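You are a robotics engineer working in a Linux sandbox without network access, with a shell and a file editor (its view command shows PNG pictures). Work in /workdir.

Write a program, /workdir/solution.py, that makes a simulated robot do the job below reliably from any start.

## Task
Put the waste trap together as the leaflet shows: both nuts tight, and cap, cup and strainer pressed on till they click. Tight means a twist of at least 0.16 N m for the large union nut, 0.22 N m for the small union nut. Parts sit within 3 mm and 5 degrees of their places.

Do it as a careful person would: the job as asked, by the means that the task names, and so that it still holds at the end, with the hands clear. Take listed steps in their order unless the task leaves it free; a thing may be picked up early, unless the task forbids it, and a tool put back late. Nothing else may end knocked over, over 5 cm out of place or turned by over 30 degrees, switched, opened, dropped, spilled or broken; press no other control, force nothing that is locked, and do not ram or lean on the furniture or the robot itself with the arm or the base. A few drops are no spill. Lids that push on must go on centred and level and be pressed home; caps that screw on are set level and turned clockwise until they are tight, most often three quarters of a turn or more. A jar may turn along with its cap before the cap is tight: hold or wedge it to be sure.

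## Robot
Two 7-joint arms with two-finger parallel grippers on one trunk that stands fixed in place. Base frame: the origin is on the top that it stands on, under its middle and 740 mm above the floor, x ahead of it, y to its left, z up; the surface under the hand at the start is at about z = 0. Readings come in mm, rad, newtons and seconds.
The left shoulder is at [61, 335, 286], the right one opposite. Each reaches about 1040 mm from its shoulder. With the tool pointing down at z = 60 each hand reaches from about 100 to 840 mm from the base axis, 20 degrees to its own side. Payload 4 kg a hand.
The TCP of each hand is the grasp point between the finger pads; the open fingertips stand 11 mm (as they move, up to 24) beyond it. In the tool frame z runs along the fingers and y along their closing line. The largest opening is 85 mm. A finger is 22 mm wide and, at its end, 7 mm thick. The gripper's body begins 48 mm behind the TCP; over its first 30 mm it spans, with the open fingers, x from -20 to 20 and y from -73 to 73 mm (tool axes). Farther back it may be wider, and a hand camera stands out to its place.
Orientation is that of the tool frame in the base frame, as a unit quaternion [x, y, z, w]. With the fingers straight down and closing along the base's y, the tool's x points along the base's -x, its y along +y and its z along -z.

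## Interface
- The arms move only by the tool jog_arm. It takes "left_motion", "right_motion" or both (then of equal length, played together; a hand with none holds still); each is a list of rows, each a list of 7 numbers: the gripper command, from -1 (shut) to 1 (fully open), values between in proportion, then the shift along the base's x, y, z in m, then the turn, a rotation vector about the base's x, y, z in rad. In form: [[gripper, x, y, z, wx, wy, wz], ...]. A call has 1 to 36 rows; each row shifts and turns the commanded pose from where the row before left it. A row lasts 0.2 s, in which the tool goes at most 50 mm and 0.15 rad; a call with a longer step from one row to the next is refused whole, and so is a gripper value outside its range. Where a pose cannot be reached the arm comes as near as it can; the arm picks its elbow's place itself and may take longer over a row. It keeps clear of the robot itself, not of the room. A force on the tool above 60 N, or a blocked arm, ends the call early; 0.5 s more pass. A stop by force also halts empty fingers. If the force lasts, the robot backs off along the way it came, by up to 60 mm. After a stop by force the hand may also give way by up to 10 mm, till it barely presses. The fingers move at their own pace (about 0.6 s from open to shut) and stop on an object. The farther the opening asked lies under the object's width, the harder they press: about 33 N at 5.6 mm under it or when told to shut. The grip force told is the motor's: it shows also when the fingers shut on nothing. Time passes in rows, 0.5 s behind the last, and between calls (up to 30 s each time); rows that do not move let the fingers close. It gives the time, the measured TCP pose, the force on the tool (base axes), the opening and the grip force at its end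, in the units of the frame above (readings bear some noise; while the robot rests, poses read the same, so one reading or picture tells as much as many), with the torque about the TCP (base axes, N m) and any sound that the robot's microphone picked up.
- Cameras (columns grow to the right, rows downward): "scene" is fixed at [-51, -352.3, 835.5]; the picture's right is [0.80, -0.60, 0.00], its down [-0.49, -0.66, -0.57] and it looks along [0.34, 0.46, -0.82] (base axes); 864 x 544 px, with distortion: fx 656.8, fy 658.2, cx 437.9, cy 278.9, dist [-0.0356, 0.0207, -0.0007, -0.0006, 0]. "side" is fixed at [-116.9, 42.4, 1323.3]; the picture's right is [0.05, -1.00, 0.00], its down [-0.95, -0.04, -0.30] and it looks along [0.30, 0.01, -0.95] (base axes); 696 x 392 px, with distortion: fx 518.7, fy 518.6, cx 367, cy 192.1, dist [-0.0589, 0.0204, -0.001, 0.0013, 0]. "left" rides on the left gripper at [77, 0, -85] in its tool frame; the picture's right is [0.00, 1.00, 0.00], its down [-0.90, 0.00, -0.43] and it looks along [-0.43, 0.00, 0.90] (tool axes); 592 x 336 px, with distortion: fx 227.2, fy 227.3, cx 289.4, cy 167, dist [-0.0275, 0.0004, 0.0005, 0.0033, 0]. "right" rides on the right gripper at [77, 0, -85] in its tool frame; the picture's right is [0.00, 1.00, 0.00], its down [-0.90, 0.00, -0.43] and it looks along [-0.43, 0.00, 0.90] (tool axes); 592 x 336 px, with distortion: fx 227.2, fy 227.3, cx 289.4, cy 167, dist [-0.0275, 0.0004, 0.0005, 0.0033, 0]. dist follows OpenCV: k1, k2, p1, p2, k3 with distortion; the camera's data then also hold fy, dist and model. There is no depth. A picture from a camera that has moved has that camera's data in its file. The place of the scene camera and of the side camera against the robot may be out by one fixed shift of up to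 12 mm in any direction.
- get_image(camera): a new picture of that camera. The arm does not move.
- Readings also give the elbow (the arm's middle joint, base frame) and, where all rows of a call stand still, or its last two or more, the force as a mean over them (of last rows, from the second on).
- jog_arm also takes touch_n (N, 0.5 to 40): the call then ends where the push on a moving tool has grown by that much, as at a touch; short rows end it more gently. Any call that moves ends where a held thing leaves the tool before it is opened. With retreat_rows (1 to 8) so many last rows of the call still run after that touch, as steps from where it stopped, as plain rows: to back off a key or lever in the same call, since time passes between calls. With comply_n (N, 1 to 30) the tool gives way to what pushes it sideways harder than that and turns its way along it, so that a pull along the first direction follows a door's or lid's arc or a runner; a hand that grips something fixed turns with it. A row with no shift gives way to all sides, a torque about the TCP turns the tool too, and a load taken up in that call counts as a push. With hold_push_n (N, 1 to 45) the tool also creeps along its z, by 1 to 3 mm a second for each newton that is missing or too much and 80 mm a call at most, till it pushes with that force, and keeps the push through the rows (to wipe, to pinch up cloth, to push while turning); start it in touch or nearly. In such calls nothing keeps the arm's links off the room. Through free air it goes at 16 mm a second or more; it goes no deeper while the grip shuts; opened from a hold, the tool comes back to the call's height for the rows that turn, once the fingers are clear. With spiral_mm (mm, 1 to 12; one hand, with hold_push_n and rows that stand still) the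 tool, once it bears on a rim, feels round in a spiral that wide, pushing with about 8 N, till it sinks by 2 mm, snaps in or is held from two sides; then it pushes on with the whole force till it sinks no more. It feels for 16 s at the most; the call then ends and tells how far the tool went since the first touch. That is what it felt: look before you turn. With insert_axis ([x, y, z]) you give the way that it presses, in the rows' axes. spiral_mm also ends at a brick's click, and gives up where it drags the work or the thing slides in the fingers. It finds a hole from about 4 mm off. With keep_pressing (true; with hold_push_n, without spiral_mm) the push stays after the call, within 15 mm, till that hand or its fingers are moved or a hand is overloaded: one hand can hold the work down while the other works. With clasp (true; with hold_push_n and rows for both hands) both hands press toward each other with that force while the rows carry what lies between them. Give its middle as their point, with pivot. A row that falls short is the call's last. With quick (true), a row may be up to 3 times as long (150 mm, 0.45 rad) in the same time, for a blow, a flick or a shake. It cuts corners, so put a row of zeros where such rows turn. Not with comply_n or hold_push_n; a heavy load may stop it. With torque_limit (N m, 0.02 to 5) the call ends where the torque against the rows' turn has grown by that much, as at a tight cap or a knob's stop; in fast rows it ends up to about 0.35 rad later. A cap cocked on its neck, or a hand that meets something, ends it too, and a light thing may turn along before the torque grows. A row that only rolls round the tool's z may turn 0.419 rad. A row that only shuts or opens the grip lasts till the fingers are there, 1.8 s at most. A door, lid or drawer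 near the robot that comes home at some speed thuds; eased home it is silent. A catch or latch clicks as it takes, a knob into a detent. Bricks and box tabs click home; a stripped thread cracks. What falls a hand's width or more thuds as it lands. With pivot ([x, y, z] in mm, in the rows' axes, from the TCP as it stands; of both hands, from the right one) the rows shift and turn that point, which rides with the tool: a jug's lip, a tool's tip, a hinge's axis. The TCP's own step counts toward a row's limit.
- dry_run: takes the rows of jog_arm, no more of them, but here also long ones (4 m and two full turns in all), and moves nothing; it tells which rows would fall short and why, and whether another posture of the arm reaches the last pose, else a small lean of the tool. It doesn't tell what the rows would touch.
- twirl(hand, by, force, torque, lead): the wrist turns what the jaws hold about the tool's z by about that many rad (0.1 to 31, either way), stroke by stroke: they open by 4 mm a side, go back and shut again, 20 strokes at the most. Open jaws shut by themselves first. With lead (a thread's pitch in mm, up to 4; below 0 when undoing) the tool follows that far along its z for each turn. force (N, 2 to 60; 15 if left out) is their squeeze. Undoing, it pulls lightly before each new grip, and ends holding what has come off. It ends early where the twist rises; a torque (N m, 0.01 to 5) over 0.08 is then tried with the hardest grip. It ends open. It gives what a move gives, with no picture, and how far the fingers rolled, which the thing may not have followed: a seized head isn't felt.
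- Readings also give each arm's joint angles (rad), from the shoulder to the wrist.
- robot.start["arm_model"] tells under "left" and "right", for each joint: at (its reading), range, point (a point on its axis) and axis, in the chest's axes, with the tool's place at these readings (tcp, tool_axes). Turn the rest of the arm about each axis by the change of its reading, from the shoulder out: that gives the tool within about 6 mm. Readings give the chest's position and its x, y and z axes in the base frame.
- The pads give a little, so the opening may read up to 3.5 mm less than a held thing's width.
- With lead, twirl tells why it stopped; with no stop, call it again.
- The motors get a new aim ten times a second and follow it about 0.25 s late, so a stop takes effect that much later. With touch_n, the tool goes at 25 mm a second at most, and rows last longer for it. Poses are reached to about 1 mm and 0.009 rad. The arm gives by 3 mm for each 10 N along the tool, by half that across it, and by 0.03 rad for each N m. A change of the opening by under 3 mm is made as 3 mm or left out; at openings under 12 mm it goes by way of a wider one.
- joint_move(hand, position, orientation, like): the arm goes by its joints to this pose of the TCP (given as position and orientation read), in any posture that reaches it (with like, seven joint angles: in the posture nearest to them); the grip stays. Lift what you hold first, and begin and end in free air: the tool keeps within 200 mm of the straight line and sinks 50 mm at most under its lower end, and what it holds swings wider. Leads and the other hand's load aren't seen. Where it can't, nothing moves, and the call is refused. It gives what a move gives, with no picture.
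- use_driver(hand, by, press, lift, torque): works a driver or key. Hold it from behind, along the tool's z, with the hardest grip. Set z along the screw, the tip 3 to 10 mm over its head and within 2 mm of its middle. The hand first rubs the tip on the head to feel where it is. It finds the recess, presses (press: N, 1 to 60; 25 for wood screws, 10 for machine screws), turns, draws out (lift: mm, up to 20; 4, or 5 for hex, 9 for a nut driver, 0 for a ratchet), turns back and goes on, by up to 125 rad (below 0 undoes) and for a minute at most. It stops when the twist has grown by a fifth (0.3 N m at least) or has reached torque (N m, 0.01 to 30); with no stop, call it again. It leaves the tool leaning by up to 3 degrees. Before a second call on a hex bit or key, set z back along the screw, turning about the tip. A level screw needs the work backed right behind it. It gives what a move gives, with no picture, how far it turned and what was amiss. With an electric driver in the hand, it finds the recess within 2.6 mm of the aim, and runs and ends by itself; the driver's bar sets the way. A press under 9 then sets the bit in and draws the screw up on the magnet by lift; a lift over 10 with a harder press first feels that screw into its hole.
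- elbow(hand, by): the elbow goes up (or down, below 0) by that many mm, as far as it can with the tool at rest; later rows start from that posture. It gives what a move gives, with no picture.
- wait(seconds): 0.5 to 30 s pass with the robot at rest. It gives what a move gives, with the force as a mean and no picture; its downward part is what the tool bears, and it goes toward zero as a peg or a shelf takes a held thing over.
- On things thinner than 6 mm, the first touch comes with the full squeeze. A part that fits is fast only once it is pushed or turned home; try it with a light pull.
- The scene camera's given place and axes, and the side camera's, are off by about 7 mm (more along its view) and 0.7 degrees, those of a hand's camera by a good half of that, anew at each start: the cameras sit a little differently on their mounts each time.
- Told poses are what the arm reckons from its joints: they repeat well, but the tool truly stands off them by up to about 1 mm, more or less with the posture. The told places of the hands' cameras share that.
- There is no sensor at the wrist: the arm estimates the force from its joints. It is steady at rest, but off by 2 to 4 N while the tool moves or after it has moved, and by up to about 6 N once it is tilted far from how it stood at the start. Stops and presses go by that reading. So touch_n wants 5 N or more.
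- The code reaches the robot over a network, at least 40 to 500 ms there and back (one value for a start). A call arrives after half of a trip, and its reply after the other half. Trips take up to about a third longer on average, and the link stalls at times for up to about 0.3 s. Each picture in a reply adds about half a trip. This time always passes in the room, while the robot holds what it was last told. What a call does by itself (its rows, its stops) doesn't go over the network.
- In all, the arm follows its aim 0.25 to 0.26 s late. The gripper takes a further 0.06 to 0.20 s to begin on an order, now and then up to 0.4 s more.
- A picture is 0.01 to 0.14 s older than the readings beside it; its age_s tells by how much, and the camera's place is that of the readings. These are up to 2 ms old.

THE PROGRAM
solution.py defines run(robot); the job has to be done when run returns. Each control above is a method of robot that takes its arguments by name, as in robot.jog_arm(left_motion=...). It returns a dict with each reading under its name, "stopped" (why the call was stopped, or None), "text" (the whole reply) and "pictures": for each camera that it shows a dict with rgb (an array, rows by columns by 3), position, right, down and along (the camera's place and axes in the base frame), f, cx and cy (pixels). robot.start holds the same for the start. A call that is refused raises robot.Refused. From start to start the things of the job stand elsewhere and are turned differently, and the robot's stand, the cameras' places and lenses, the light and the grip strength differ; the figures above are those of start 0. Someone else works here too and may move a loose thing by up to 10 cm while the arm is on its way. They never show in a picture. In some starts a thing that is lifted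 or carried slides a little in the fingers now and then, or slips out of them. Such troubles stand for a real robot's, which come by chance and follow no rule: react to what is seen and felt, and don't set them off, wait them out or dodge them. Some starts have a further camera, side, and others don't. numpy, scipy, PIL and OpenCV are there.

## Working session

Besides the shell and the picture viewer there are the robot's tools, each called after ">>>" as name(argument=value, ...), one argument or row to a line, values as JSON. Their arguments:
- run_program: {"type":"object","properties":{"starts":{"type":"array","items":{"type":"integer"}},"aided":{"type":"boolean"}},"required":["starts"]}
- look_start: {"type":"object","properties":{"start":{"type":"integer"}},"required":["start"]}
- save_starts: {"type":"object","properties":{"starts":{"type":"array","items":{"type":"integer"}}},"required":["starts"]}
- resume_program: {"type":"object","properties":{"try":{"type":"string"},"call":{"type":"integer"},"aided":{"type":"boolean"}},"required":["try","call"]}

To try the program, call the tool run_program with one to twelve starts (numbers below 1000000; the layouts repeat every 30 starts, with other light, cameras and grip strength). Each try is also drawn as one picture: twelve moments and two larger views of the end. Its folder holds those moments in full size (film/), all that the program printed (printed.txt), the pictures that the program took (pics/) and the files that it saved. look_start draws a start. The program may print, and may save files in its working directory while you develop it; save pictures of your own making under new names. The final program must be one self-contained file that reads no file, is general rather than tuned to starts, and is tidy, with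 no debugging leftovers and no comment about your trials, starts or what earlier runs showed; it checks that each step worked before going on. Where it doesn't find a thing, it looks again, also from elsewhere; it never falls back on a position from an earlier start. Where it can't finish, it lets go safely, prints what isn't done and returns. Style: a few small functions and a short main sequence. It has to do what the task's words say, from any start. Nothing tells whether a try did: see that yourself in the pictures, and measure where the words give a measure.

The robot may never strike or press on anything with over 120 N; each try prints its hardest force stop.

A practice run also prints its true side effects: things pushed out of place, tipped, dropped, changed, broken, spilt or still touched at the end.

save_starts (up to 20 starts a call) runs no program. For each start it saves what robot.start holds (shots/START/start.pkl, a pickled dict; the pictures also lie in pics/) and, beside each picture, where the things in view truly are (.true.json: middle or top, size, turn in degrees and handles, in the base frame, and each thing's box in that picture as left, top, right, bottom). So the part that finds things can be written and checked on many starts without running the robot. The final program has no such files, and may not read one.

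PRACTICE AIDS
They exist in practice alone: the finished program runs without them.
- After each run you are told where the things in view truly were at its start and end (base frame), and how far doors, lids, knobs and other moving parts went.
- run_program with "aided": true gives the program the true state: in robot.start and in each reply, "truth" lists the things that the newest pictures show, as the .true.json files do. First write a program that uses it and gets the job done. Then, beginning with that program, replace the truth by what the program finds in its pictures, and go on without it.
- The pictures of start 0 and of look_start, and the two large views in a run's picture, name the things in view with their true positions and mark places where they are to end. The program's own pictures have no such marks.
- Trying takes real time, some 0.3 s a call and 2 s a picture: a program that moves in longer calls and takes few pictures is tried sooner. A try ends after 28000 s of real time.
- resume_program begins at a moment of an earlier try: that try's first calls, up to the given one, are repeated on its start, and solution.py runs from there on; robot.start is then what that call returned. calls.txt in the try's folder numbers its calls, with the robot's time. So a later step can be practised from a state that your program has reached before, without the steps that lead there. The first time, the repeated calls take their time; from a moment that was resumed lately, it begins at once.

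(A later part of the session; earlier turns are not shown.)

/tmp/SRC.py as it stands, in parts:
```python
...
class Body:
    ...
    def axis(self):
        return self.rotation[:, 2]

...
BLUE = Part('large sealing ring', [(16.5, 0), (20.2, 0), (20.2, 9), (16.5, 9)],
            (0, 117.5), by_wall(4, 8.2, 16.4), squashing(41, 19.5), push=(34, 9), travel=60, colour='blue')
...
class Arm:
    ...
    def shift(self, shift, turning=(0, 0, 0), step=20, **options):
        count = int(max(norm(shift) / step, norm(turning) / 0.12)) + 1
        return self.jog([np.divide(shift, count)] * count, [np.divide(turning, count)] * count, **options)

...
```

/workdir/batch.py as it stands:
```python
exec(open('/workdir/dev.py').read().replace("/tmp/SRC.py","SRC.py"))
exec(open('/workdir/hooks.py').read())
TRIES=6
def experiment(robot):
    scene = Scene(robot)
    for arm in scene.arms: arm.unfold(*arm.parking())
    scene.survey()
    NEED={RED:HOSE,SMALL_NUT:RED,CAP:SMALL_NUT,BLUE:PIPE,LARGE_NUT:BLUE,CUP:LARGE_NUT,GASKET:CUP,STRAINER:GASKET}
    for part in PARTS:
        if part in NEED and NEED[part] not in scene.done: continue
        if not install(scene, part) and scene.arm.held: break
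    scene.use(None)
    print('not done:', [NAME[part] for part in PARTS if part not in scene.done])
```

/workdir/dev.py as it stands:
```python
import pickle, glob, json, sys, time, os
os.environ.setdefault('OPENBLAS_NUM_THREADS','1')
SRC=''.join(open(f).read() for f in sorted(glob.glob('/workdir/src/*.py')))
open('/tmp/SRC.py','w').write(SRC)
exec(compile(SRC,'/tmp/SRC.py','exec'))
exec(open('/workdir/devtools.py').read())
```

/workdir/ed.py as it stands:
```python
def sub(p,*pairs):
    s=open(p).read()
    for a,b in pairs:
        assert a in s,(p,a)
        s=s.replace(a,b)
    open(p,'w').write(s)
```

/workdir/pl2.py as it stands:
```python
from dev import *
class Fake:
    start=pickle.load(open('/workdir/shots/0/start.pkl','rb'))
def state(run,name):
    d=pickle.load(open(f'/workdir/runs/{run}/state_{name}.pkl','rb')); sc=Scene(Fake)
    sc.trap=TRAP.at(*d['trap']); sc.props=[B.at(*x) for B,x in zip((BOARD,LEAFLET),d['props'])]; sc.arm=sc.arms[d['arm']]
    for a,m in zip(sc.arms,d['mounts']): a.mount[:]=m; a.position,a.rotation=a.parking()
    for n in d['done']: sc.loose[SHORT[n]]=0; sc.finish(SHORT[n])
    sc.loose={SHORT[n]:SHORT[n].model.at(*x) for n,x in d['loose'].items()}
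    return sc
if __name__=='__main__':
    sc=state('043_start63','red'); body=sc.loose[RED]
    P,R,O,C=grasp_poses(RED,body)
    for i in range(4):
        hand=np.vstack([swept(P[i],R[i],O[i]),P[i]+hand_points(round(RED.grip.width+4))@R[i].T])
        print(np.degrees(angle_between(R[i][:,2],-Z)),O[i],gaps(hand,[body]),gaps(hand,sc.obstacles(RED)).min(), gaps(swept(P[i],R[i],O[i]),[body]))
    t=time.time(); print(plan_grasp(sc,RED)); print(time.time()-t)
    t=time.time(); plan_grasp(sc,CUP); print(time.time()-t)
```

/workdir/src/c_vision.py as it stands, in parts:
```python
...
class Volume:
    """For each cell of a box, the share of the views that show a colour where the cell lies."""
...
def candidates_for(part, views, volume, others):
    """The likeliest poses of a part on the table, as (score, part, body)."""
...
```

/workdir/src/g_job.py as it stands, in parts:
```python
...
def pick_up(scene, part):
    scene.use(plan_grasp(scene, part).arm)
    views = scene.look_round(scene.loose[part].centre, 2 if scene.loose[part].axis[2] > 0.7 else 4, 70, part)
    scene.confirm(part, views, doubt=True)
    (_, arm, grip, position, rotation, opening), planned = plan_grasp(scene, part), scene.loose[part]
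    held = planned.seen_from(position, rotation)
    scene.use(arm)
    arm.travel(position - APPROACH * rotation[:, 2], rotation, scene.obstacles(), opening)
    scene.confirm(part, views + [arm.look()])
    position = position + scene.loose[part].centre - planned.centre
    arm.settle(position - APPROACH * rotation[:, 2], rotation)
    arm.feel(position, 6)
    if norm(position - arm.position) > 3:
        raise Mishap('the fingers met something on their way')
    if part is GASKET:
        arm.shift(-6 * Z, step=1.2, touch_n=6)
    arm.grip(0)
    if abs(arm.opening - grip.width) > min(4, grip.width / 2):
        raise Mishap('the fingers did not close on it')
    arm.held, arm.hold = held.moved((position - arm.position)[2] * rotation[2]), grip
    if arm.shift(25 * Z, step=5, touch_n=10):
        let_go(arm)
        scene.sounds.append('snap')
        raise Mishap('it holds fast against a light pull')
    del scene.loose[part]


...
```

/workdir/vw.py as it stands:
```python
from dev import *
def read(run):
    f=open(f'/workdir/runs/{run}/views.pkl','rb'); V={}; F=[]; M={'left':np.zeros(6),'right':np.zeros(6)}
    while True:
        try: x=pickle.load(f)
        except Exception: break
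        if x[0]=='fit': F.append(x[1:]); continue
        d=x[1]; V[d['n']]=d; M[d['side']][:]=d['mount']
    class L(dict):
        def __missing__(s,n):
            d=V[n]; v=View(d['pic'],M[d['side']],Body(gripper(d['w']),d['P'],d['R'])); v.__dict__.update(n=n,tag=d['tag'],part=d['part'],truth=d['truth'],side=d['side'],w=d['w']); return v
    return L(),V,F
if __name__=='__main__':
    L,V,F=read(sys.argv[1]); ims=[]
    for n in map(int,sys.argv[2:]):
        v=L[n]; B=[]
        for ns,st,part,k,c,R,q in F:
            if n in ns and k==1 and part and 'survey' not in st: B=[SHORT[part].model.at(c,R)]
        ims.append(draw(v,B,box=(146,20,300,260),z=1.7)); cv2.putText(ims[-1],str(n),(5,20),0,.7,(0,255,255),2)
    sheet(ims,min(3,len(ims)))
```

```bash
cd /workdir; cat > t34.py <<'E'
from vw import *
from pl2 import state
for run,part,c in [('049_start161',BLUE,(340,190,13)),('049_start161',RED,(245,-100,13)),('049_start191',BLUE,(340,190,13)),('046_start135',BLUE,(265,134,13))]:
    L,V,F=read(run); sc=state(run,'hose'); views=[L[n] for n in range(16)]
    print(run,[a.mount for a in sc.arms],views[0].mount,views[-1].mount)
    for vs in views,views[:6]+views[10:]:
        vol=Volume(vs,part.colour,*TABLE,2.5,[])
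        print([(round(e[0],2),e[2].centre.round(1).tolist()) for e in candidates_for(part,vs,vol,[sc.trap,*sc.props])])
E
python t34.py
```

```text
049_start161 [array([ 0.47,  5.17,  3.42,  0.01,  0.  , -0.  ]), array([ 2.78, -0.21, -2.3 , -0.  , -0.  ,  0.  ])] [0. 0. 0. 0. 0. 0.] [0. 0. 0. 0. 0. 0.]
[(0.91, [339.5, 194.0, 8.6]), (0.9, [339.5, 193.9, 8.7]), (0.89, [339.5, 194.0, 8.6])]
[(0.95, [339.8, 193.7, 8.3]), (0.95, [339.8, 193.6, 8.3]), (0.94, [339.8, 193.7, 8.2])]
049_start161 [array([ 0.47,  5.17,  3.42,  0.01,  0.  , -0.  ]), array([ 2.78, -0.21, -2.3 , -0.  , -0.  ,  0.  ])] [0. 0. 0. 0. 0. 0.] [0. 0. 0. 0. 0. 0.]
[(0.88, [245.5, -98.6, 8.9]), (0.88, [244.8, -97.9, 7.6]), (0.87, [245.2, -99.1, 10.2])]
[(0.9, [244.6, -98.0, 7.5]), (0.9, [244.9, -98.2, 7.7]), (0.9, [244.7, -98.1, 7.6])]
049_start191 [array([ 5.52,  2.49, -6.81, -0.  , -0.  , -0.  ]), array([-0.5 , -1.1 ,  5.12, -0.  ,  0.  , -0.  ])] [0. 0. 0. 0. 0. 0.] [0. 0. 0. 0. 0. 0.]
[(0.83, [338.7, 194.5, 6.3]), (0.83, [338.8, 194.5, 6.4]), (0.82, [338.7, 194.5, 6.4])]
[(0.73, [341.0, 192.5, 5.1]), (0.71, [341.6, 192.7, 4.3]), (0.7, [341.1, 192.6, 3.8])]
046_start135 [array([ 1.1 ,  5.95, -1.85,  0.  , -0.01,  0.  ]), array([ 0.49,  0.46, -5.25,  0.01, -0.  ,  0.  ])] [ 1.1   5.95 -1.85  0.   -0.01  0.  ] [ 0.49  0.46 -5.25  0.01 -0.    0.  ]
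[(1.18, [264.6, 136.4, 10.0]), (1.18, [264.6, 136.4, 10.0]), (1.18, [264.6, 136.4, 10.0])]
[(1.15, [264.2, 135.8, 9.0]), (1.15, [264.2, 135.8, 9.1]), (1.14, [264.2, 135.8, 9.0])]
```

```bash
cd /workdir; ./lgp 049_start187 blue 2000 200 | grep -vE "search|find_parts" | awk '$1<275 || ($1>330 && $1<345) || ($1>400 && $1<420)' | grep -E " \. |refine|view|!|plan_grasp" | tail -62; echo; ./lgp 049_start155 blue 2000 200 | awk '($1>304 && $1<316) || ($1>384 && $1<396)' | grep -E " \. |refine|view|!|plan_grasp" 
```

```text
 253.9 < plan_grasp G(left [497. 307.9 33.3] slant 11 open 24 span 8.2 h 4 cost 3.3 [ 0.03 0.77 1.73 -0.19 0.8 -0.59])
 260.0 . l [482.5 376.3 79.6] f [-1.1 0. 0.7] mz -0.03 w 85.1 0.1 
 260.0 view 41 ([483.0, 317.0, 9.0], 13) T[345., 75., 0.] -90.0
 263.5 . l [516.9 316.4 79.9] f [0.1 0.6 0.5] mz -0.1 w 85.1 0.1 
 263.5 view 42 ([483.0, 317.0, 9.0], 13) T[345., 75., 0.] -90.0
 263.5 refine v[41, 42] solids 1 <[482. 316. 9.9] t11.0> d[-0.1 -0.4 0.4] rot[ 2. 1. -0.4] q 0.72 
 263.5 refine v[41, 42] solids 1 <[482. 316. 9.9] t11.1> d[-0.1 -0.1 0. ] rot[-1.3 0.9 0.1] q 0.72 
 263.5 refine v[41, 42] solids 1 <[482. 316. 10.] t11.1> d[-0.1 -0.1 -0.1] rot[ 0.2 1. -0.1] q 0.72 
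 263.5 refine v[41, 42] solids 1 <[482. 316. 10.] t11.0> d[ 0. -0.2 0.1] rot[-0. 1. -0.1] q 0.73 
 263.5 < plan_grasp G(left [477.1 332.4 33.7] slant 11 open 24 span 8.2 h 4 cost 3.0 [ 0.06 0.75 1.78 -0.13 0.79 -0.4 ])
 267.1 . l [486.1 338.4 86.7] f [-0.6 -1.3 1.1] mz -0.06 w 24.3 0.0 
 267.1 view 43 ([483.0, 317.0, 9.0], 13) T[345., 75., 0.] -90.0
 267.1 refine v[41, 42, 43] solids 1 <[482.1 316. 9.8] t12.5> d[ 0.1 -0.1 -0.1] rot[-1.4 0.8 0.1] q 0.66 
 270.2 . l [477.5 331.4 34.4] f [-1.6 0.7 0.3] mz -0.02 w 24.3 0.0 
 271.4 . l [477.6 331.5 34.6] f [-0.9 0.2 -0.2] mz -0.01 w 0.0 26.6 
 271.4 ! pick_up the fingers did not close on it
 271.4 ! advance the fingers did not close on it
 272.3 . l [477.5 331.5 34.5] f [-0.9 -0.1 -0.9] mz 0.0 w 9.9 0.0 
 274.1 . l [482.3 335.2 64.1] f [-1.2 1.3 1.8] mz -0.17 w 9.9 0.1 
 330.4 . l [480. 314.9 77.9] f [-0.9 1.5 -1.3] mz -0.01 w 85.1 0.1 
 330.4 view 50 ([482.0, 316.0, 9.0], 13) T[345., 75., 0.] -90.0
 334.5 . l [481.5 349.8 79. ] f [-1.3 1.1 -1.7] mz 0.02 w 85.1 0.1 
 334.5 view 51 ([482.0, 316.0, 9.0], 13) T[345., 75., 0.] -90.0
 334.5 refine v[50, 51] solids 1 <[481. 314.6 9.6] t12.9> d[ 0.1 -0.1 0.8] rot[-0.3 1.6 -0.2] q 0.67 
 334.5 refine v[50, 51] solids 1 <[481. 314.6 9.6] t13.0> d[-0.3 -0.2 -0.4] rot[ 0. 2.2 -0.4] q 0.67 
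 334.5 refine v[50, 51] solids 1 <[481. 314.6 9.6] t166.9> d[-0.2 -0.1 -0.2] rot[ 1.5 1.1 -0.4] q 0.68 
 334.5 refine v[50, 51] solids 1 <[481. 314.6 9.6] t13.0> d[-0.3 -0.2 -0.3] rot[-0.5 1.7 -0.2] q 0.68 
 334.5 < plan_grasp G(left [496.2 306.4 33.3] slant 13 open 24 span 8.2 h 4 cost 3.2 [ 0.04 0.78 1.71 -0.2 0.83 -0.57])
 337.8 . l [504.2 314.9 86.1] f [-1.1 1.7 -0.9] mz 0.04 w 24.3 0.1 
 337.8 view 52 ([482.0, 316.0, 9.0], 13) T[345., 75., 0.] -90.0
 337.8 refine v[50, 51, 52] solids 1 <[481. 314.6 9.6] t13.9> d[-0. -0. -0.] rot[-0.5 0.9 -0.1] q 0.68 
 340.9 . l [496.9 306.1 33.6] f [-1.9 1.1 1.3] mz 0.08 w 24.3 0.0 
 342.0 . l [497.5 305.9 34.5] f [0. 1.1 3.8] mz -0.01 w 0.0 24.2 
 342.0 ! pick_up the fingers did not close on it
 342.0 ! advance the fingers did not close on it
 342.9 . l [497.2 306. 34. ] f [-1.3 -0.1 1.6] mz -0.01 w 9.9 0.1 
 344.9 . l [502.1 310.2 63.2] f [-0.5 1. -1.5] mz -0.13 w 9.9 0.2 
 400.9 . l [449.8 366.1 79.6] f [-0.2 1.7 1.6] mz -0.03 w 85.1 0.1 
 400.9 view 59 ([481.0, 315.0, 9.0], 13) T[345., 75., 0.] -90.0
 402.8 . l [480.9 278.4 79.4] f [-0.1 0.9 1.2] mz -0.03 w 85.1 0.1 
 402.8 view 60 ([481.0, 315.0, 9.0], 13) T[345., 75., 0.] -90.0
 402.8 refine v[59, 60] solids 1 <[480.6 313.5 10. ] t10.6> d[ 0.2 -0.2 1. ] rot[ 1.6 0.8 -0.3] q 0.65 
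 402.8 refine v[59, 60] solids 1 <[480.6 313.5 10. ] t10.6> d[-0.1 -0.2 -0.2] rot[-0.3 0.3 0. ] q 0.65 
 402.8 refine v[59, 60] solids 1 <[480.6 313.5 10. ] t169.5> d[ 0. -0. 0.2] rot[ 0.2 -0.8 0.1] q 0.65 
 402.8 refine v[59, 60] solids 1 <[480.6 313.5 10. ] t10.6> d[-0.1 -0.2 -0.2] rot[-0.9 0.8 0. ] q 0.65 
 402.8 < plan_grasp G(left [493.8 302.8 33.8] slant 11 open 24 span 8.2 h 4 cost 3.2 [ 0. 0.77 1.73 -0.15 0.8 -0.51])
 407.9 . l [501.4 308.9 87.7] f [-1.7 1.8 1. ] mz 0.08 w 24.3 0.1 
 407.9 view 61 ([481.0, 315.0, 9.0], 13) T[345., 75., 0.] -90.0
 407.9 refine v[59, 60, 61] solids 1 <[480.7 313.6 9.8] t11.9> d[ 0. 0.1 -0.2] rot[-0.3 1.3 -0.1] q 0.63 
 410.9 . l [494. 302.9 33.9] f [-2.3 1.1 -1. ] mz 0.13 w 24.3 0.0 
 412.1 . l [493.9 302.9 33.7] f [-2.2 1.1 -0.9] mz 0.13 w 7.6 32.4 
 413.8 . l [493.6 301.9 59. ] f [-0.5 0.2 -0.8] mz -0.15 w 7.6 32.5 
 417.6 . l [308.6 36.3 223.7] f [-0.7 1. 0.1] mz -0.05 w 7.6 32.7 
 417.6 view 62 ([312.0, 52.0, 199.0], 4) T[345., 75., 0.] -90.0
 417.6 refine v[62] solids 1 <[311.5 51.5 199.9] t2.7> d[-1.3 -0.7 0.6] rot[1.6 1.9 0. ] q 0.55 
 417.6 refine v[62] solids 1 <[311.6 51.4 200.7] t5.0> d[-1.2 -0.8 1.3] rot[2. 4.4 0. ] q 0.58 
 417.6 refine v[62] solids 10 <[344.5 74.3 0. ] t0.0> d[ 0.1 -0.3 0. ] rot[0. 0. 0.9] q 0.55 
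 417.6 refine v[62] solids 1 <[344.2 74.8 130.5] t0.0> d[-0.3 0.5 0. ] rot[0. 0. 0.] q 0.75 
 419.1 . l [340.7 60.4 223.2] f [ 0.1 0.4 -0.1] mz -0.11 w 7.6 32.5 

 304.8 . l [435.3 302.7 81. ] f [ 1.3 -1.1 -1.8] mz 0.29 w 85.2 0.0 
 304.8 view 45 ([434.0, 302.0, 10.0], 17) T[246.1, 117.4, 0. ] -76.0
 304.8 refine v[44, 45] solids 1 <[435.3 303.1 11.6] t15.7> d[-0.1 0.4 1.1] rot[-0.4 0.8 0.1] q 0.68 
 304.8 refine v[44, 45] solids 1 <[435.3 303.1 11.7] t164.5> d[0.1 0.2 0.4] rot[ 5.4 0.7 -1.5] q 0.68 
 304.8 refine v[44, 45] solids 1 <[435.3 303.1 11.7] t15.8> d[-0.1 0.1 -0.2] rot[ 4.2 1.7 -1.2] q 0.68 
 304.8 refine v[44, 45] solids 1 <[435.3 303.1 11.7] t15.7> d[-0.1 0. -0.2] rot[ 2.1 1.3 -0.6] q 0.68 
 304.8 < plan_grasp G(left [434. 317.3 37.2] slant 16 open 24 span 8.2 h 4 cost 3.5 [-0.04 0.74 1.81 -0.01 0.86 -0.55])
 308.7 . l [449.7 317.7 89.8] f [1.6 2.1 0.4] mz 0.38 w 24.4 0.1 
 308.7 view 46 ([434.0, 302.0, 10.0], 17) T[246.1, 117.4, 0. ] -76.0
 308.7 refine v[44, 45, 46] solids 1 <[435.2 303. 10.9] t17.0> d[-0. -0.1 -0.7] rot[-1.1 1.2 0.3] q 0.65 
 312.4 . l [433.6 317.5 37.1] f [ 0.9 -0.8 0.1] mz -0.01 w 24.4 0.0 
 313.5 . l [433.7 316.8 37.4] f [ 0.3 -0.1 0.4] mz 0.04 w 7.6 37.2 
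 314.6 . l [433.4 316.9 48.4] f [ 1. -0.7 -1.9] mz -0.27 w 0.0 29.9 ['row 3: the held thing left the tool; SYNC']
 314.6 ! pick_up it slipped out of the fingers
 314.6 ! advance it slipped out of the fingers
 315.7 . l [433.7 317. 48. ] f [ 0.9 -0.4 -1.3] mz -0.16 w 10.0 0.1 
 384.4 . l [434.3 301.6 80.8] f [ 1.7 -1.3 1.1] mz 0.09 w 85.2 0.2 
 384.4 view 54 ([433.0, 301.0, 10.0], 17) T[246.1, 117.4, 0. ] -76.0
 384.4 refine v[53, 54] solids 1 <[434.1 302.1 10.7] t15.0> d[0.1 0.5 0.3] rot[ 1.4 -1.1 -0.4] q 0.67 
 384.4 refine v[53, 54] solids 1 <[434.1 302.1 10.7] t15.0> d[ 0. -0. -0.4] rot[-0.7 0.6 0.2] q 0.68 
 384.4 refine v[53, 54] solids 1 <[434.1 302.1 10.6] t165.1> d[-0.1 -0.1 -0. ] rot[ 0.1 -1. -0. ] q 0.68 
 384.4 refine v[53, 54] solids 1 <[434.1 302.1 10.7] t15.1> d[-0.1 0. -0.3] rot[-3.5 4.2 1. ] q 0.68 
 384.4 < plan_grasp G(left [433.3 316.4 36.2] slant 15 open 24 span 8.2 h 4 cost 4.0 [-0.05 0.73 1.83 0. 0.84 -0.52])
 390.5 . l [447.3 315.4 89.3] f [0.1 0. 0.1] mz 0.07 w 24.4 0.1 
 390.5 view 55 ([433.0, 301.0, 10.0], 17) T[246.1, 117.4, 0. ] -76.0
 390.5 refine v[53, 54, 55] solids 1 <[434.2 302. 10.7] t15.7> d[ 0.1 -0.1 0. ] rot[-0.9 0.7 0.2] q 0.64 
 393.9 . l [432.9 316.3 36.4] f [ 1.2 -0.9 -0.7] mz 0.08 w 24.4 0.0 
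 395.1 . l [433.4 316.5 36.7] f [ 0.2 -1.1 0.6] mz 0.01 w 8.0 36.9 
```

```bash
cd /workdir; python - <<'E'
import ed
ed.sub('src/g_job.py',
("""        arm.shift(-6 * Z, step=1.2, touch_n=6)
""","""        arm.shift(-6 * Z, step=1.2, touch_n=6)
    elif part is BLUE and planned.axis[2] < 1:  # lying askew, it can rock away under the fingertips
        arm.shift(2 * rotation[:, 2])
"""))
E
cp batch.py solution.py; python -c "import dev"
```

```text
(no output)
```

>>> run_program(
  starts=[215,217,221,213,223,219,212,230,233,235,237,239],
  aided=true,
)

```text
start 215: the program ran to its end; ended at 1083 s after 366 calls; force stops 0; side effects: none; picture: runs/050_start215/film.png
truly, at the start (base frame, mm): bottle trap middle [258.0, 74.0, 61.0], turned -76.0 degrees; tail pipe middle [399.0, -54.0, 51.0], turned -113.0 degrees; hose tail middle [372.0, 154.0, 47.0], turned 143.0 degrees; large sealing ring middle [434.0, 302.0, 10.0], turned -85.0 degrees; small sealing ring middle [284.0, -112.0, 13.0], turned 2.0 degrees; sink gasket middle [255.0, 315.0, 19.0], turned -90.0 degrees; large union nut middle [242.0, 237.0, 22.0], turned 171.0 degrees; small union nut middle [226.0, -127.0, 22.0], turned -21.0 degrees; blanking cap middle [234.0, -216.0, 9.0], turned 1.0 degrees; waste cup middle [361.0, 327.0, 32.0], turned -104.0 degrees; sink strainer middle [362.0, -215.0, 23.0], turned 25.0 degrees; waste trap leaflet middle [565.0, 80.0, 133.0], turned -90.0 degrees; green work board middle [295.0, 80.0, 12.0], turned -90.0 degrees
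truly, at the end (base frame, mm): bottle trap middle [258.0, 74.0, 61.0], turned -77.0 degrees; tail pipe middle [247.0, 118.0, 131.0], turned -84.0 degrees; hose tail middle [270.0, 21.0, 127.0], turned 143.0 degrees; large sealing ring middle [247.0, 118.0, 118.0], turned -128.0 degrees; small sealing ring middle [270.0, 20.0, 117.0], turned 31.0 degrees; sink gasket middle [247.0, 117.0, 203.0], turned -93.0 degrees; large union nut middle [247.0, 118.0, 113.0], turned 170.0 degrees; small union nut middle [270.0, 20.0, 112.0], turned -19.0 degrees; blanking cap middle [270.0, 20.0, 160.0], turned 24.0 degrees; waste cup middle [247.0, 118.0, 179.0], turned -141.0 degrees; sink strainer middle [247.0, 118.0, 209.0], turned 132.0 degrees; tea towel middle [499.0, 754.0, 19.0], its own corners [[497.0, 874.0, 1.0], [452.0, 782.0, 1.0], [536.0, 627.0, 1.0], [449.0, 702.0, 21.0]], 20% lying open
small sealing ring: it slipped out of the fingers
waste cup: it slipped out of the fingers
not done: []
sim 1083.3 real 2126 cpu 222 views 108

start 217: the program ran to its end; ended at 942 s after 342 calls; force stops 0; side effects: none; picture: runs/050_start217/film.png
truly, at the start (base frame, mm): bottle trap middle [346.0, 30.0, 61.0], turned -90.0 degrees; tail pipe middle [448.0, -30.0, 51.0], turned 28.0 degrees; hose tail middle [465.0, 60.0, 47.0], turned 79.0 degrees; large sealing ring middle [483.0, 317.0, 9.0], turned -97.0 degrees; small sealing ring middle [375.0, -124.0, 13.0], turned -18.0 degrees; sink gasket middle [305.0, 265.0, 19.0], turned -90.0 degrees; large union nut middle [211.0, 206.0, 21.0], turned -143.0 degrees; small union nut middle [483.0, -219.0, 20.0], turned 120.0 degrees; blanking cap middle [207.0, -100.0, 14.0], turned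 137.0 degrees; waste cup middle [382.0, 294.0, 32.0], turned -15.0 degrees; sink strainer middle [286.0, -168.0, 27.0], turned -96.0 degrees; waste trap leaflet middle [617.0, 30.0, 133.0], turned -90.0 degrees; green work board middle [345.0, 30.0, 12.0], turned -90.0 degrees
truly, at the end (base frame, mm): bottle trap middle [346.0, 30.0, 61.0], turned -90.0 degrees; tail pipe middle [345.0, 75.0, 131.0], turned 47.0 degrees; hose tail middle [345.0, -25.0, 127.0], turned 80.0 degrees; large sealing ring middle [345.0, 76.0, 118.0], turned -132.0 degrees; small sealing ring middle [345.0, -25.0, 117.0], turned -14.0 degrees; sink gasket middle [345.0, 75.0, 203.0], turned -107.0 degrees; large union nut middle [345.0, 75.0, 113.0], turned -179.0 degrees; small union nut middle [345.0, -25.0, 112.0], turned 79.0 degrees; blanking cap middle [345.0, -25.0, 160.0], turned -145.0 degrees; waste cup middle [345.0, 75.0, 179.0], turned -45.0 degrees; sink strainer middle [345.0, 75.0, 209.0], turned -66.0 degrees; tea towel middle [549.0, 704.0, 19.0], its own corners [[548.0, 824.0, 1.0], [502.0, 732.0, 1.0], [586.0, 577.0, 1.0], [499.0, 652.0, 21.0]], 20% lying open
large sealing ring: it does not lie as it was seen
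not done: []
sim 941.5 real 2036 cpu 220 views 102

start 221: the program ran to its end; ended at 899 s after 338 calls; force stops 0; side effects: none; picture: runs/050_start221/film.png
truly, at the start (base frame, mm): bottle trap middle [369.0, 38.0, 61.0], turned -78.0 degrees; tail pipe middle [507.0, 239.0, 40.0], turned -115.0 degrees; hose tail middle [507.0, -145.0, 31.0], turned -132.0 degrees; large sealing ring middle [340.0, 190.0, 13.0], turned -90.0 degrees; small sealing ring middle [245.0, -100.0, 13.0], turned 4.0 degrees; sink gasket middle [305.0, 265.0, 19.0], turned -90.0 degrees; large union nut middle [265.0, 190.0, 22.0], turned -90.0 degrees; small union nut middle [202.0, -166.0, 18.0], turned 79.0 degrees; blanking cap middle [335.0, -173.0, 17.0], turned 140.0 degrees; waste cup middle [389.0, 279.0, 32.0], turned 77.0 degrees; sink strainer middle [316.0, -264.0, 23.0], turned 102.0 degrees; waste trap leaflet middle [615.0, 30.0, 133.0], turned -90.0 degrees; green work board middle [345.0, 30.0, 12.0], turned -90.0 degrees
truly, at the end (base frame, mm): bottle trap middle [369.0, 38.0, 61.0], turned -78.0 degrees; tail pipe middle [359.0, 81.0, 131.0], turned -93.0 degrees; hose tail middle [379.0, -16.0, 127.0], turned -114.0 degrees; large sealing ring middle [359.0, 81.0, 118.0], turned -116.0 degrees; small sealing ring middle [379.0, -16.0, 117.0], turned 21.0 degrees; sink gasket middle [359.0, 82.0, 203.0], turned -108.0 degrees; large union nut middle [359.0, 82.0, 113.0], turned -105.0 degrees; small union nut middle [379.0, -16.0, 112.0], turned 130.0 degrees; blanking cap middle [379.0, -16.0, 160.0], turned 156.0 degrees; waste cup middle [359.0, 82.0, 179.0], turned 47.0 degrees; sink strainer middle [359.0, 82.0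, 209.0], turned -154.0 degrees; tea towel middle [550.0, 704.0, 19.0], its own corners [[548.0, 824.0, 1.0], [502.0, 732.0, 1.0], [587.0, 577.0, 1.0], [499.0, 652.0, 21.0]], 20% lying open
not done: []
sim 899.4 real 1888 cpu 185 views 97

start 213: the program ran to its end; ended at 893 s after 323 calls; force stops 0; side effects: none; picture: runs/050_start213/film.png
truly, at the start (base frame, mm): bottle trap middle [224.0, 108.0, 59.0], turned -176.0 degrees; tail pipe middle [399.0, 145.0, 51.0], turned -123.0 degrees; hose tail middle [463.0, -56.0, 34.0], turned -178.0 degrees; large sealing ring middle [251.0, -75.0, 13.0], turned -38.0 degrees; small sealing ring middle [350.0, -141.0, 13.0], turned -33.0 degrees; sink gasket middle [255.0, 315.0, 19.0], turned -90.0 degrees; large union nut middle [215.0, 240.0, 22.0], turned -90.0 degrees; small union nut middle [159.0, -120.0, 20.0], turned 106.0 degrees; blanking cap middle [236.0, -136.0, 17.0], turned -124.0 degrees; waste cup middle [404.0, 320.0, 32.0], turned -113.0 degrees; sink strainer middle [393.0, -219.0, 19.0], turned 95.0 degrees; waste trap leaflet middle [565.0, 5.0, 133.0], turned -90.0 degrees; green work board middle [295.0, 80.0, 12.0], turned -90.0 degrees
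truly, at the end (base frame, mm): bottle trap middle [221.0, 113.0, 59.0], turned -180.0 degrees; tail pipe middle [265.0, 115.0, 130.0], turned -112.0 degrees; hose tail middle [164.0, 114.0, 124.0], turned -15.0 degrees; large sealing ring middle [265.0, 115.0, 117.0], turned -24.0 degrees; small sealing ring middle [164.0, 114.0, 114.0], turned 135.0 degrees; sink gasket middle [263.0, 115.0, 202.0], turned -92.0 degrees; large union nut middle [265.0, 114.0, 112.0], turned -107.0 degrees; small union nut middle [165.0, 114.0, 109.0], turned 45.0 degrees; blanking cap middle [164.0, 114.0, 157.0], turned -131.0 degrees; waste cup middle [263.0, 114.0, 178.0], turned -160.0 degrees; sink strainer middle [263.0, 114.0, 208.0], turned 141.0 degrees; tea towel middle [499.0, 754.0, 19.0], its own corners [[497.0, 874.0, 1.0], [452.0, 782.0, 1.0], [536.0, 627.0, 1.0], [449.0, 702.0, 21.0]], 20% lying open
not done: []
sim 893.1 real 1946 cpu 179 views 93

start 223: the program ran to its end; ended at 902 s after 335 calls; force stops 0; side effects: none; picture: runs/050_start223/film.png
truly, at the start (base frame, mm): bottle trap middle [286.0, 114.0, 61.0], turned -15.0 degrees; tail pipe middle [505.0, 170.0, 39.0], turned 72.0 degrees; hose tail middle [389.0, -60.0, 47.0], turned 127.0 degrees; large sealing ring middle [373.0, 334.0, 13.0], turned 54.0 degrees; small sealing ring middle [290.0, -131.0, 13.0], turned -32.0 degrees; sink gasket middle [300.0, 319.0, 19.0], turned -90.0 degrees; large union nut middle [261.0, 244.0, 22.0], turned -90.0 degrees; small union nut middle [308.0, -219.0, 14.0], turned -67.0 degrees; blanking cap middle [244.0, -57.0, 17.0], turned -60.0 degrees; waste cup middle [496.0, 366.0, 26.0], turned -90.0 degrees; sink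 strainer middle [432.0, -158.0, 27.0], turned -123.0 degrees; green work board middle [342.0, 84.0, 12.0], turned -90.0 degrees; waste trap leaflet middle [615.0, 80.0, 133.0], turned -90.0 degrees
truly, at the end (base frame, mm): bottle trap middle [286.0, 114.0, 61.0], turned -15.0 degrees; tail pipe middle [242.0, 125.0, 131.0], turned 45.0 degrees; hose tail middle [339.0, 98.0, 127.0], turned 142.0 degrees; large sealing ring middle [242.0, 125.0, 117.0], turned 23.0 degrees; small sealing ring middle [339.0, 99.0, 118.0], turned 8.0 degrees; sink gasket middle [242.0, 125.0, 203.0], turned -107.0 degrees; large union nut middle [242.0, 125.0, 113.0], turned -85.0 degrees; small union nut middle [308.0, -219.0, 14.0], turned -67.0 degrees; blanking cap middle [244.0, -57.0, 17.0], turned -60.0 degrees; waste cup middle [242.0, 125.0, 179.0], turned 168.0 degrees; sink strainer middle [242.0, 125.0, 208.0], turned -74.0 degrees; tea towel middle [549.0, 754.0, 19.0], its own corners [[547.0, 874.0, 1.0], [502.0, 782.0, 1.0], [586.0, 627.0, 1.0], [499.0, 702.0, 21.0]], 20% lying open
small sealing ring: the fingers find no room round it
small sealing ring: the fingers find no room round it
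not done: ['red', 'snut', 'cap']
sim 902.1 real 1860 cpu 265 views 98

start 219: the program ran to its end; ended at 932 s after 338 calls; force stops 0; side effects: none; picture: runs/050_start219/film.png
truly, at the start (base frame, mm): bottle trap middle [271.0, 101.0, 61.0], turned 2.0 degrees; tail pipe middle [424.0, 251.0, 51.0], turned 20.0 degrees; hose tail middle [419.0, 112.0, 47.0], turned -177.0 degrees; large sealing ring middle [294.0, 216.0, 13.0], turned 164.0 degrees; small sealing ring middle [265.0, -46.0, 13.0], turned -84.0 degrees; sink gasket middle [255.0, 315.0, 19.0], turned -90.0 degrees; large union nut middle [180.0, 276.0, 22.0], turned -90.0 degrees; small union nut middle [324.0, -68.0, 22.0], turned -83.0 degrees; blanking cap middle [365.0, -165.0, 17.0], turned 13.0 degrees; waste cup middle [365.0, 392.0, 26.0], turned -178.0 degrees; sink strainer middle [295.0, -219.0, 23.0], turned -81.0 degrees; waste trap leaflet middle [565.0, 80.0, 133.0], turned -90.0 degrees; green work board middle [295.0, 80.0, 12.0], turned -90.0 degrees
truly, at the end (base frame, mm): bottle trap middle [271.0, 101.0, 61.0], turned 2.0 degrees; tail pipe middle [227.0, 99.0, 131.0], turned 19.0 degrees; hose tail middle [327.0, 102.0, 127.0], turned -178.0 degrees; large sealing ring middle [227.0, 99.0, 118.0], turned 158.0 degrees; small sealing ring middle [326.0, 102.0, 117.0], turned 134.0 degrees; sink gasket middle [227.0, 99.0, 203.0], turned -91.0 degrees; large union nut middle [227.0, 98.0, 113.0], turned -90.0 degrees; small union nut middle [326.0, 101.0, 112.0], turned -77.0 degrees; blanking cap middle [326.0, 101.0, 160.0], turned 42.0 degrees; waste cup middle [227.0, 98.0, 179.0], turned -20.0 degrees; sink strainer middle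 [227.0, 98.0, 209.0], turned -67.0 degrees; tea towel middle [500.0, 754.0, 19.0], its own corners [[498.0, 874.0, 1.0], [452.0, 782.0, 1.0], [537.0, 627.0, 1.0], [449.0, 702.0, 21.0]], 20% lying open
not done: []
sim 931.4 real 1871 cpu 174 views 95

start 212: the program ran to its end; ended at 1027 s after 359 calls; force stops 0; side effects: none; picture: runs/050_start212/film.png
truly, at the start (base frame, mm): bottle trap middle [330.0, 60.0, 61.0], turned -15.0 degrees; tail pipe middle [461.0, 204.0, 51.0], turned -104.0 degrees; hose tail middle [490.0, 142.0, 39.0], turned 10.0 degrees; large sealing ring middle [477.0, 291.0, 12.0], turned 132.0 degrees; small sealing ring middle [242.0, -151.0, 13.0], turned 129.0 degrees; sink gasket middle [305.0, 265.0, 19.0], turned -90.0 degrees; large union nut middle [353.0, -123.0, 22.0], turned -7.0 degrees; small union nut middle [240.0, -85.0, 22.0], turned -168.0 degrees; blanking cap middle [333.0, -197.0, 17.0], turned -136.0 degrees; waste cup middle [405.0, 265.0, 32.0], turned -90.0 degrees; sink strainer middle [473.0, -242.0, 25.0], turned -47.0 degrees; waste trap leaflet middle [615.0, 30.0, 133.0], turned -90.0 degrees; green work board middle [345.0, 30.0, 12.0], turned -90.0 degrees
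truly, at the end (base frame, mm): bottle trap middle [330.0, 60.0, 61.0], turned -15.0 degrees; tail pipe middle [287.0, 71.0, 131.0], turned -105.0 degrees; hose tail middle [383.0, 45.0, 127.0], turned 10.0 degrees; large sealing ring middle [288.0, 71.0, 118.0], turned 71.0 degrees; small sealing ring middle [383.0, 45.0, 117.0], turned 157.0 degrees; sink gasket middle [287.0, 71.0, 203.0], turned -91.0 degrees; large union nut middle [287.0, 71.0, 113.0], turned -11.0 degrees; small union nut middle [383.0, 45.0, 112.0], turned -149.0 degrees; blanking cap middle [383.0, 45.0, 160.0], turned -120.0 degrees; waste cup middle [287.0, 71.0, 179.0], turned -135.0 degrees; sink strainer middle [287.0, 71.0, 209.0], turned 23.0 degrees; tea towel middle [549.0, 704.0, 19.0], its own corners [[548.0, 824.0, 1.0], [502.0, 732.0, 1.0], [586.0, 577.0, 1.0], [499.0, 652.0, 21.0]], 20% lying open
small sealing ring: the fingers find no room round it
not done: []
sim 1027.2 real 2160 cpu 243 views 102

start 230: the program ran to its end; ended at 806 s after 316 calls; force stops 0; side effects: none; picture: runs/050_start230/film.png
truly, at the start (base frame, mm): bottle trap middle [344.0, 30.0, 61.0], turned -88.0 degrees; tail pipe middle [511.0, 155.0, 41.0], turned -101.0 degrees; hose tail middle [470.0, 54.0, 47.0], turned 115.0 degrees; large sealing ring middle [357.0, 173.0, 13.0], turned 89.0 degrees; small sealing ring middle [210.0, -98.0, 10.0], turned -34.0 degrees; sink gasket middle [297.0, 264.0, 19.0], turned -88.0 degrees; large union nut middle [259.0, 188.0, 22.0], turned -88.0 degrees; small union nut middle [301.0, -141.0, 22.0], turned 146.0 degrees; blanking cap middle [253.0, -6.0, 17.0], turned 16.0 degrees; waste cup middle [430.0, 258.0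, 32.0], turned -37.0 degrees; sink strainer middle [304.0, -261.0, 25.0], turned 129.0 degrees; waste trap leaflet middle [615.0, 30.0, 133.0], turned -90.0 degrees; green work board middle [343.0, 30.0, 12.0], turned -88.0 degrees
truly, at the end (base frame, mm): bottle trap middle [343.0, 30.0, 61.0], turned -90.0 degrees; tail pipe middle [342.0, 76.0, 131.0], turned -122.0 degrees; hose tail middle [343.0, -24.0, 127.0], turned 129.0 degrees; large sealing ring middle [342.0, 76.0, 118.0], turned 88.0 degrees; small sealing ring middle [343.0, -25.0, 117.0], turned -141.0 degrees; sink gasket middle [342.0, 75.0, 203.0], turned -101.0 degrees; large union nut middle [342.0, 75.0, 113.0], turned -105.0 degrees; small union nut middle [343.0, -25.0, 112.0], turned 152.0 degrees; blanking cap middle [343.0, -25.0, 160.0], turned -13.0 degrees; waste cup middle [342.0, 75.0, 179.0], turned -53.0 degrees; sink strainer middle [342.0, 75.0, 209.0], turned -117.0 degrees; tea towel middle [550.0, 704.0, 19.0], its own corners [[548.0, 824.0, 1.0], [502.0, 732.0, 1.0], [587.0, 577.0, 1.0], [499.0, 652.0, 21.0]], 20% lying open
not done: []
sim 806.4 real 1789 cpu 176 views 93

start 233: the program ran to its end; ended at 958 s after 351 calls; force stops 0; side effects: none; picture: runs/050_start233/film.png
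truly, at the start (base frame, mm): bottle trap middle [296.0, 80.0, 61.0], turned -90.0 degrees; tail pipe middle [457.0, 204.0, 40.0], turned -45.0 degrees; hose tail middle [441.0, -83.0, 39.0], turned 107.0 degrees; large sealing ring middle [335.0, 338.0, 13.0], turned 83.0 degrees; small sealing ring middle [388.0, -141.0, 13.0], turned -177.0 degrees; sink gasket middle [255.0, 315.0, 19.0], turned -90.0 degrees; large union nut middle [215.0, 240.0, 22.0], turned -90.0 degrees; small union nut middle [187.0, -71.0, 22.0], turned -30.0 degrees; blanking cap middle [287.0, -189.0, 17.0], turned -118.0 degrees; waste cup middle [414.0, 311.0, 32.0], turned 78.0 degrees; sink strainer middle [370.0, -218.0, 23.0], turned 19.0 degrees; waste trap leaflet middle [565.0, 80.0, 133.0], turned -90.0 degrees; green work board middle [295.0, 80.0, 12.0], turned -90.0 degrees
truly, at the end (base frame, mm): bottle trap middle [295.0, 80.0, 61.0], turned -91.0 degrees; tail pipe middle [295.0, 124.0, 131.0], turned -52.0 degrees; hose tail middle [293.0, 24.0, 127.0], turned 134.0 degrees; large sealing ring middle [295.0, 124.0, 118.0], turned 83.0 degrees; small sealing ring middle [293.0, 24.0, 117.0], turned 42.0 degrees; sink gasket middle [295.0, 125.0, 203.0], turned -105.0 degrees; large union nut middle [295.0, 125.0, 113.0], turned -106.0 degrees; small union nut middle [293.0, 25.0, 112.0], turned -56.0 degrees; blanking cap middle [293.0, 25.0, 160.0], turned -103.0 degrees; waste cup middle [295.0, 125.0, 179.0], turned 48.0 degrees; sink strainer middle [295.0, 125.0, 209.0], turned 108.0 degrees; tea towel middle [500.0, 754.0, 19.0], its own corners [[498.0, 874.0, 1.0], [452.0, 782.0, 1.0], [537.0, 627.0, 1.0], [449.0, 702.0, 21.0]], 20% lying open
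large sealing ring: it does not lie as it was seen
not done: []
sim 958.1 real 1966 cpu 208 views 103

start 235: the program ran to its end; ended at 907 s after 322 calls; force stops 0; side effects: none; picture: runs/050_start235/film.png
truly, at the start (base frame, mm): bottle trap middle [312.0, -10.0, 61.0], turned -74.0 degrees; tail pipe middle [465.0, 195.0, 51.0], turned 17.0 degrees; hose tail middle [429.0, -3.0, 47.0], turned 64.0 degrees; large sealing ring middle [332.0, 143.0, 13.0], turned -90.0 degrees; small sealing ring middle [312.0, -233.0, 13.0], turned 17.0 degrees; sink gasket middle [297.0, 218.0, 19.0], turned -90.0 degrees; large union nut middle [257.0, 143.0, 22.0], turned -90.0 degrees; small union nut middle [231.0, -188.0, 22.0], turned -145.0 degrees; blanking cap middle [282.0, -313.0, 9.0], turned -169.0 degrees; waste cup middle [393.0, 298.0, 26.0], turned -116.0 degrees; sink strainer middle [398.0, -252.0, 27.0], turned -90.0 degrees; waste trap leaflet middle [611.0, -66.0, 133.0], turned -90.0 degrees; green work board middle [338.0, -17.0, 12.0], turned -90.0 degrees
truly, at the end (base frame, mm): bottle trap middle [313.0, -9.0, 61.0], turned -74.0 degrees; tail pipe middle [299.0, 33.0, 131.0], turned 16.0 degrees; hose tail middle [327.0, -62.0, 127.0], turned 63.0 degrees; large sealing ring middle [300.0, 34.0, 118.0], turned -120.0 degrees; small sealing ring middle [327.0, -62.0, 117.0], turned 59.0 degrees; sink gasket middle [299.0, 33.0, 203.0], turned -93.0 degrees; large union nut middle [299.0, 33.0, 113.0], turned -103.0 degrees; small union nut middle [327.0, -63.0, 112.0], turned -138.0 degrees; blanking cap middle [327.0, -63.0, 160.0], turned -154.0 degrees; waste cup middle [299.0, 33.0, 179.0], turned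 49.0 degrees; sink strainer middle [299.0, 33.0, 209.0], turned -48.0 degrees; tea towel middle [549.0, 654.0, 19.0], its own corners [[548.0, 774.0, 1.0], [502.0, 682.0, 1.0], [586.0, 527.0, 1.0], [499.0, 602.0, 21.0]], 20% lying open
not done: []
sim 906.9 real 1868 cpu 183 views 92

start 237: the program ran to its end; ended at 945 s after 335 calls; force stops 0; side effects: none; picture: runs/050_start237/film.png
truly, at the start (base frame, mm): bottle trap middle [361.0, -11.0, 61.0], turned -170.0 degrees; tail pipe middle [405.0, 242.0, 51.0], turned -15.0 degrees; hose tail middle [466.0, -133.0, 47.0], turned 112.0 degrees; large sealing ring middle [335.0, 124.0, 13.0], turned -124.0 degrees; small sealing ring middle [267.0, 95.0, 13.0], turned -101.0 degrees; sink gasket middle [295.0, 264.0, 19.0], turned -89.0 degrees; large union nut middle [251.0, 163.0, 22.0], turned -18.0 degrees; small union nut middle [299.0, -226.0, 22.0], turned 94.0 degrees; blanking cap middle [197.0, -116.0, 13.0], turned -92.0 degrees; waste cup middle [474.0, 321.0, 28.0], turned -8.0 degrees; sink strainer middle [382.0, -214.0, 27.0], turned 21.0 degrees; waste trap leaflet middle [611.0, 19.0, 133.0], turned -91.0 degrees; green work board middle [340.0, 30.0, 12.0], turned -89.0 degrees
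truly, at the end (base frame, mm): bottle trap middle [361.0, -10.0, 61.0], turned -170.0 degrees; tail pipe middle [405.0, -1.0, 131.0], turned -32.0 degrees; hose tail middle [307.0, -19.0, 127.0], turned 147.0 degrees; large sealing ring middle [405.0, -1.0, 118.0], turned -145.0 degrees; small sealing ring middle [307.0, -19.0, 117.0], turned -127.0 degrees; sink gasket middle [405.0, -2.0, 203.0], turned -116.0 degrees; large union nut middle [405.0, -2.0, 113.0], turned -49.0 degrees; small union nut middle [307.0, -19.0, 112.0], turned 98.0 degrees; blanking cap middle [307.0, -19.0, 160.0], turned -11.0 degrees; waste cup middle [405.0, -2.0, 179.0], turned -67.0 degrees; sink strainer middle [405.0, -2.0, 209.0], turned 50.0 degrees; tea towel middle [549.0, 704.0, 19.0], its own corners [[548.0, 824.0, 1.0], [502.0, 732.0, 1.0], [586.0, 577.0, 1.0], [499.0, 652.0, 21.0]], 20% lying open
blanking cap: it does not go on
not done: []
sim 945.3 real 1993 cpu 211 views 97

start 239: the program ran to its end; ended at 884 s after 335 calls; force stops 0; side effects: none; picture: runs/050_start239/film.png
truly, at the start (base frame, mm): bottle trap middle [346.0, 30.0, 61.0], turned -90.0 degrees; tail pipe middle [507.0, -83.0, 40.0], turned -36.0 degrees; hose tail middle [456.0, 41.0, 47.0], turned 48.0 degrees; large sealing ring middle [340.0, 190.0, 13.0], turned -90.0 degrees; small sealing ring middle [250.0, -50.0, 13.0], turned -173.0 degrees; sink gasket middle [305.0, 265.0, 19.0], turned -90.0 degrees; large union nut middle [265.0, 190.0, 22.0], turned -90.0 degrees; small union nut middle [233.0, -176.0, 22.0], turned -48.0 degrees; blanking cap middle [252.0, 96.0, 17.0], turned 18.0 degrees; waste cup middle [423.0, 327.0, 28.0], turned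 69.0 degrees; sink strainer middle [380.0, -234.0, 27.0], turned 118.0 degrees; waste trap leaflet middle [615.0, 30.0, 133.0], turned -90.0 degrees; green work board middle [345.0, 30.0, 12.0], turned -90.0 degrees
truly, at the end (base frame, mm): bottle trap middle [346.0, 31.0, 61.0], turned -91.0 degrees; tail pipe middle [345.0, 76.0, 131.0], turned -26.0 degrees; hose tail middle [344.0, -25.0, 127.0], turned 48.0 degrees; large sealing ring middle [345.0, 76.0, 118.0], turned -73.0 degrees; small sealing ring middle [344.0, -25.0, 117.0], turned -178.0 degrees; sink gasket middle [345.0, 76.0, 203.0], turned -103.0 degrees; large union nut middle [345.0, 76.0, 113.0], turned -104.0 degrees; small union nut middle [344.0, -24.0, 112.0], turned -45.0 degrees; blanking cap middle [344.0, -24.0, 160.0], turned -12.0 degrees; waste cup middle [345.0, 76.0, 179.0], turned -3.0 degrees; sink strainer middle [345.0, 76.0, 209.0], turned 149.0 degrees; tea towel middle [550.0, 704.0, 19.0], its own corners [[548.0, 824.0, 1.0], [502.0, 732.0, 1.0], [587.0, 577.0, 1.0], [499.0, 652.0, 21.0]], 20% lying open
not done: []
sim 883.8 real 1927 cpu 179 views 95
```

```bash
cd /workdir; ./sm 050_start223 red 80 210; echo ------; ./sm 050_start212 red 50 210
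```

```text
 235.9 < offset (234.75, -105.00, 0.00)
 235.9 < plan_grasp G(left [ 301.4 -139.4 38.3] slant 37 open 21 span 5 h 4 cost 8.4 [-0.76 0.97 1.45 -0.72 1.06 2.33])
 250.7 view 36 ([290.0, -131.0, 13.0], 0)
 252.9 < plan_grasp G(left [ 302.7 -140. 38.3] slant 37 open 21 span 5 h 4 cost 6.7 [-0.76 0.98 1.45 -0.72 1.06 2.33])
 267.4 view 39 ([374.0, 114.0, 200.0], 5)
 269.2 > hook_on red [call 104]
 281.1 > inspect red [call 111]
 283.4 view 40 ([338.0, 99.0, 141.0], 15)
 291.4 < offset (0.48, 23.76, 0.24)
 291.4 < offset (0.48, 23.76, 0.24)
 291.4 > press red [call 117]
 291.4 < offset (0.48, 23.76, 0.24)
 306.4 > inspect red [call 124]
 317.0 < offset (1.13, 24.53, 0.32)
 317.0 < offset (1.13, 24.53, 0.32)
 317.0 ! plan_grasp the fingers find no room round it
 355.9 > inspect red [call 134]
 366.5 < offset (0.96, 24.46, 0.24)
 366.5 > press red [call 140]
 366.5 < offset (0.96, 24.46, 0.24)
 379.8 > inspect red [call 146]
 384.5 view 49 ([338.0, 99.0, 140.0], 15)
 392.4 < offset (1.02, 23.31, 0.24)
 392.4 < offset (1.02, 23.31, 0.24)
 392.4 ! plan_grasp the fingers find no room round it
 431.1 > inspect red [call 156]
 443.4 < offset (0.90, 24.06, 0.33)
 443.4 > press red [call 162]
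 443.4 < offset (0.90, 24.06, 0.33)
 456.9 > inspect red [call 168]
 459.9 view 55 ([339.0, 99.0, 139.0], 12)
 469.3 < offset (0.21, 23.40, 0.29)
------
 236.3 < offset (239.21, -105.00, 0.00)
 236.3 < plan_grasp G(left [ 255.3 -157.6 38.3] slant 37 open 21 span 5 h 4 cost 8.3 [-0.84 0.94 1.53 -0.78 0.99 2.33])
 251.8 view 34 ([242.0, -151.0, 13.0], 0)
 255.4 < plan_grasp G(left [ 255.3 -157.1 38.3] slant 37 open 21 span 5 h 4 cost 6.7 [-0.84 0.94 1.53 -0.78 0.99 2.33])
 271.7 view 37 ([416.0, 62.0, 200.0], 2)
 274.2 > hook_on red [call 99]
 288.2 > inspect red [call 106]
 290.8 view 38 ([384.0, 44.0, 142.0], 14)
 304.1 < offset (0.63, 25.68, 0.27)
 304.1 < offset (0.63, 25.68, 0.27)
 304.1 > press red [call 112]
 304.1 < offset (0.63, 25.68, 0.27)
 321.4 > inspect red [call 118]
 324.2 view 41 ([383.0, 45.0, 118.0], 0)
 334.0 < offset (0.49, 0.69, 0.11)
 334.0 < offset (0.49, 0.69, 0.11)
 334.0 ! plan_grasp the fingers find no room round it
 368.0 > inspect red [call 126]
 381.0 < offset (0.21, 0.58, 0.08)
 381.0 > press red [call 132]
 381.0 < offset (0.21, 0.58, 0.08)
 393.9 > inspect red [call 137]
 404.1 < offset (0.28, 0.74, 0.03)
```

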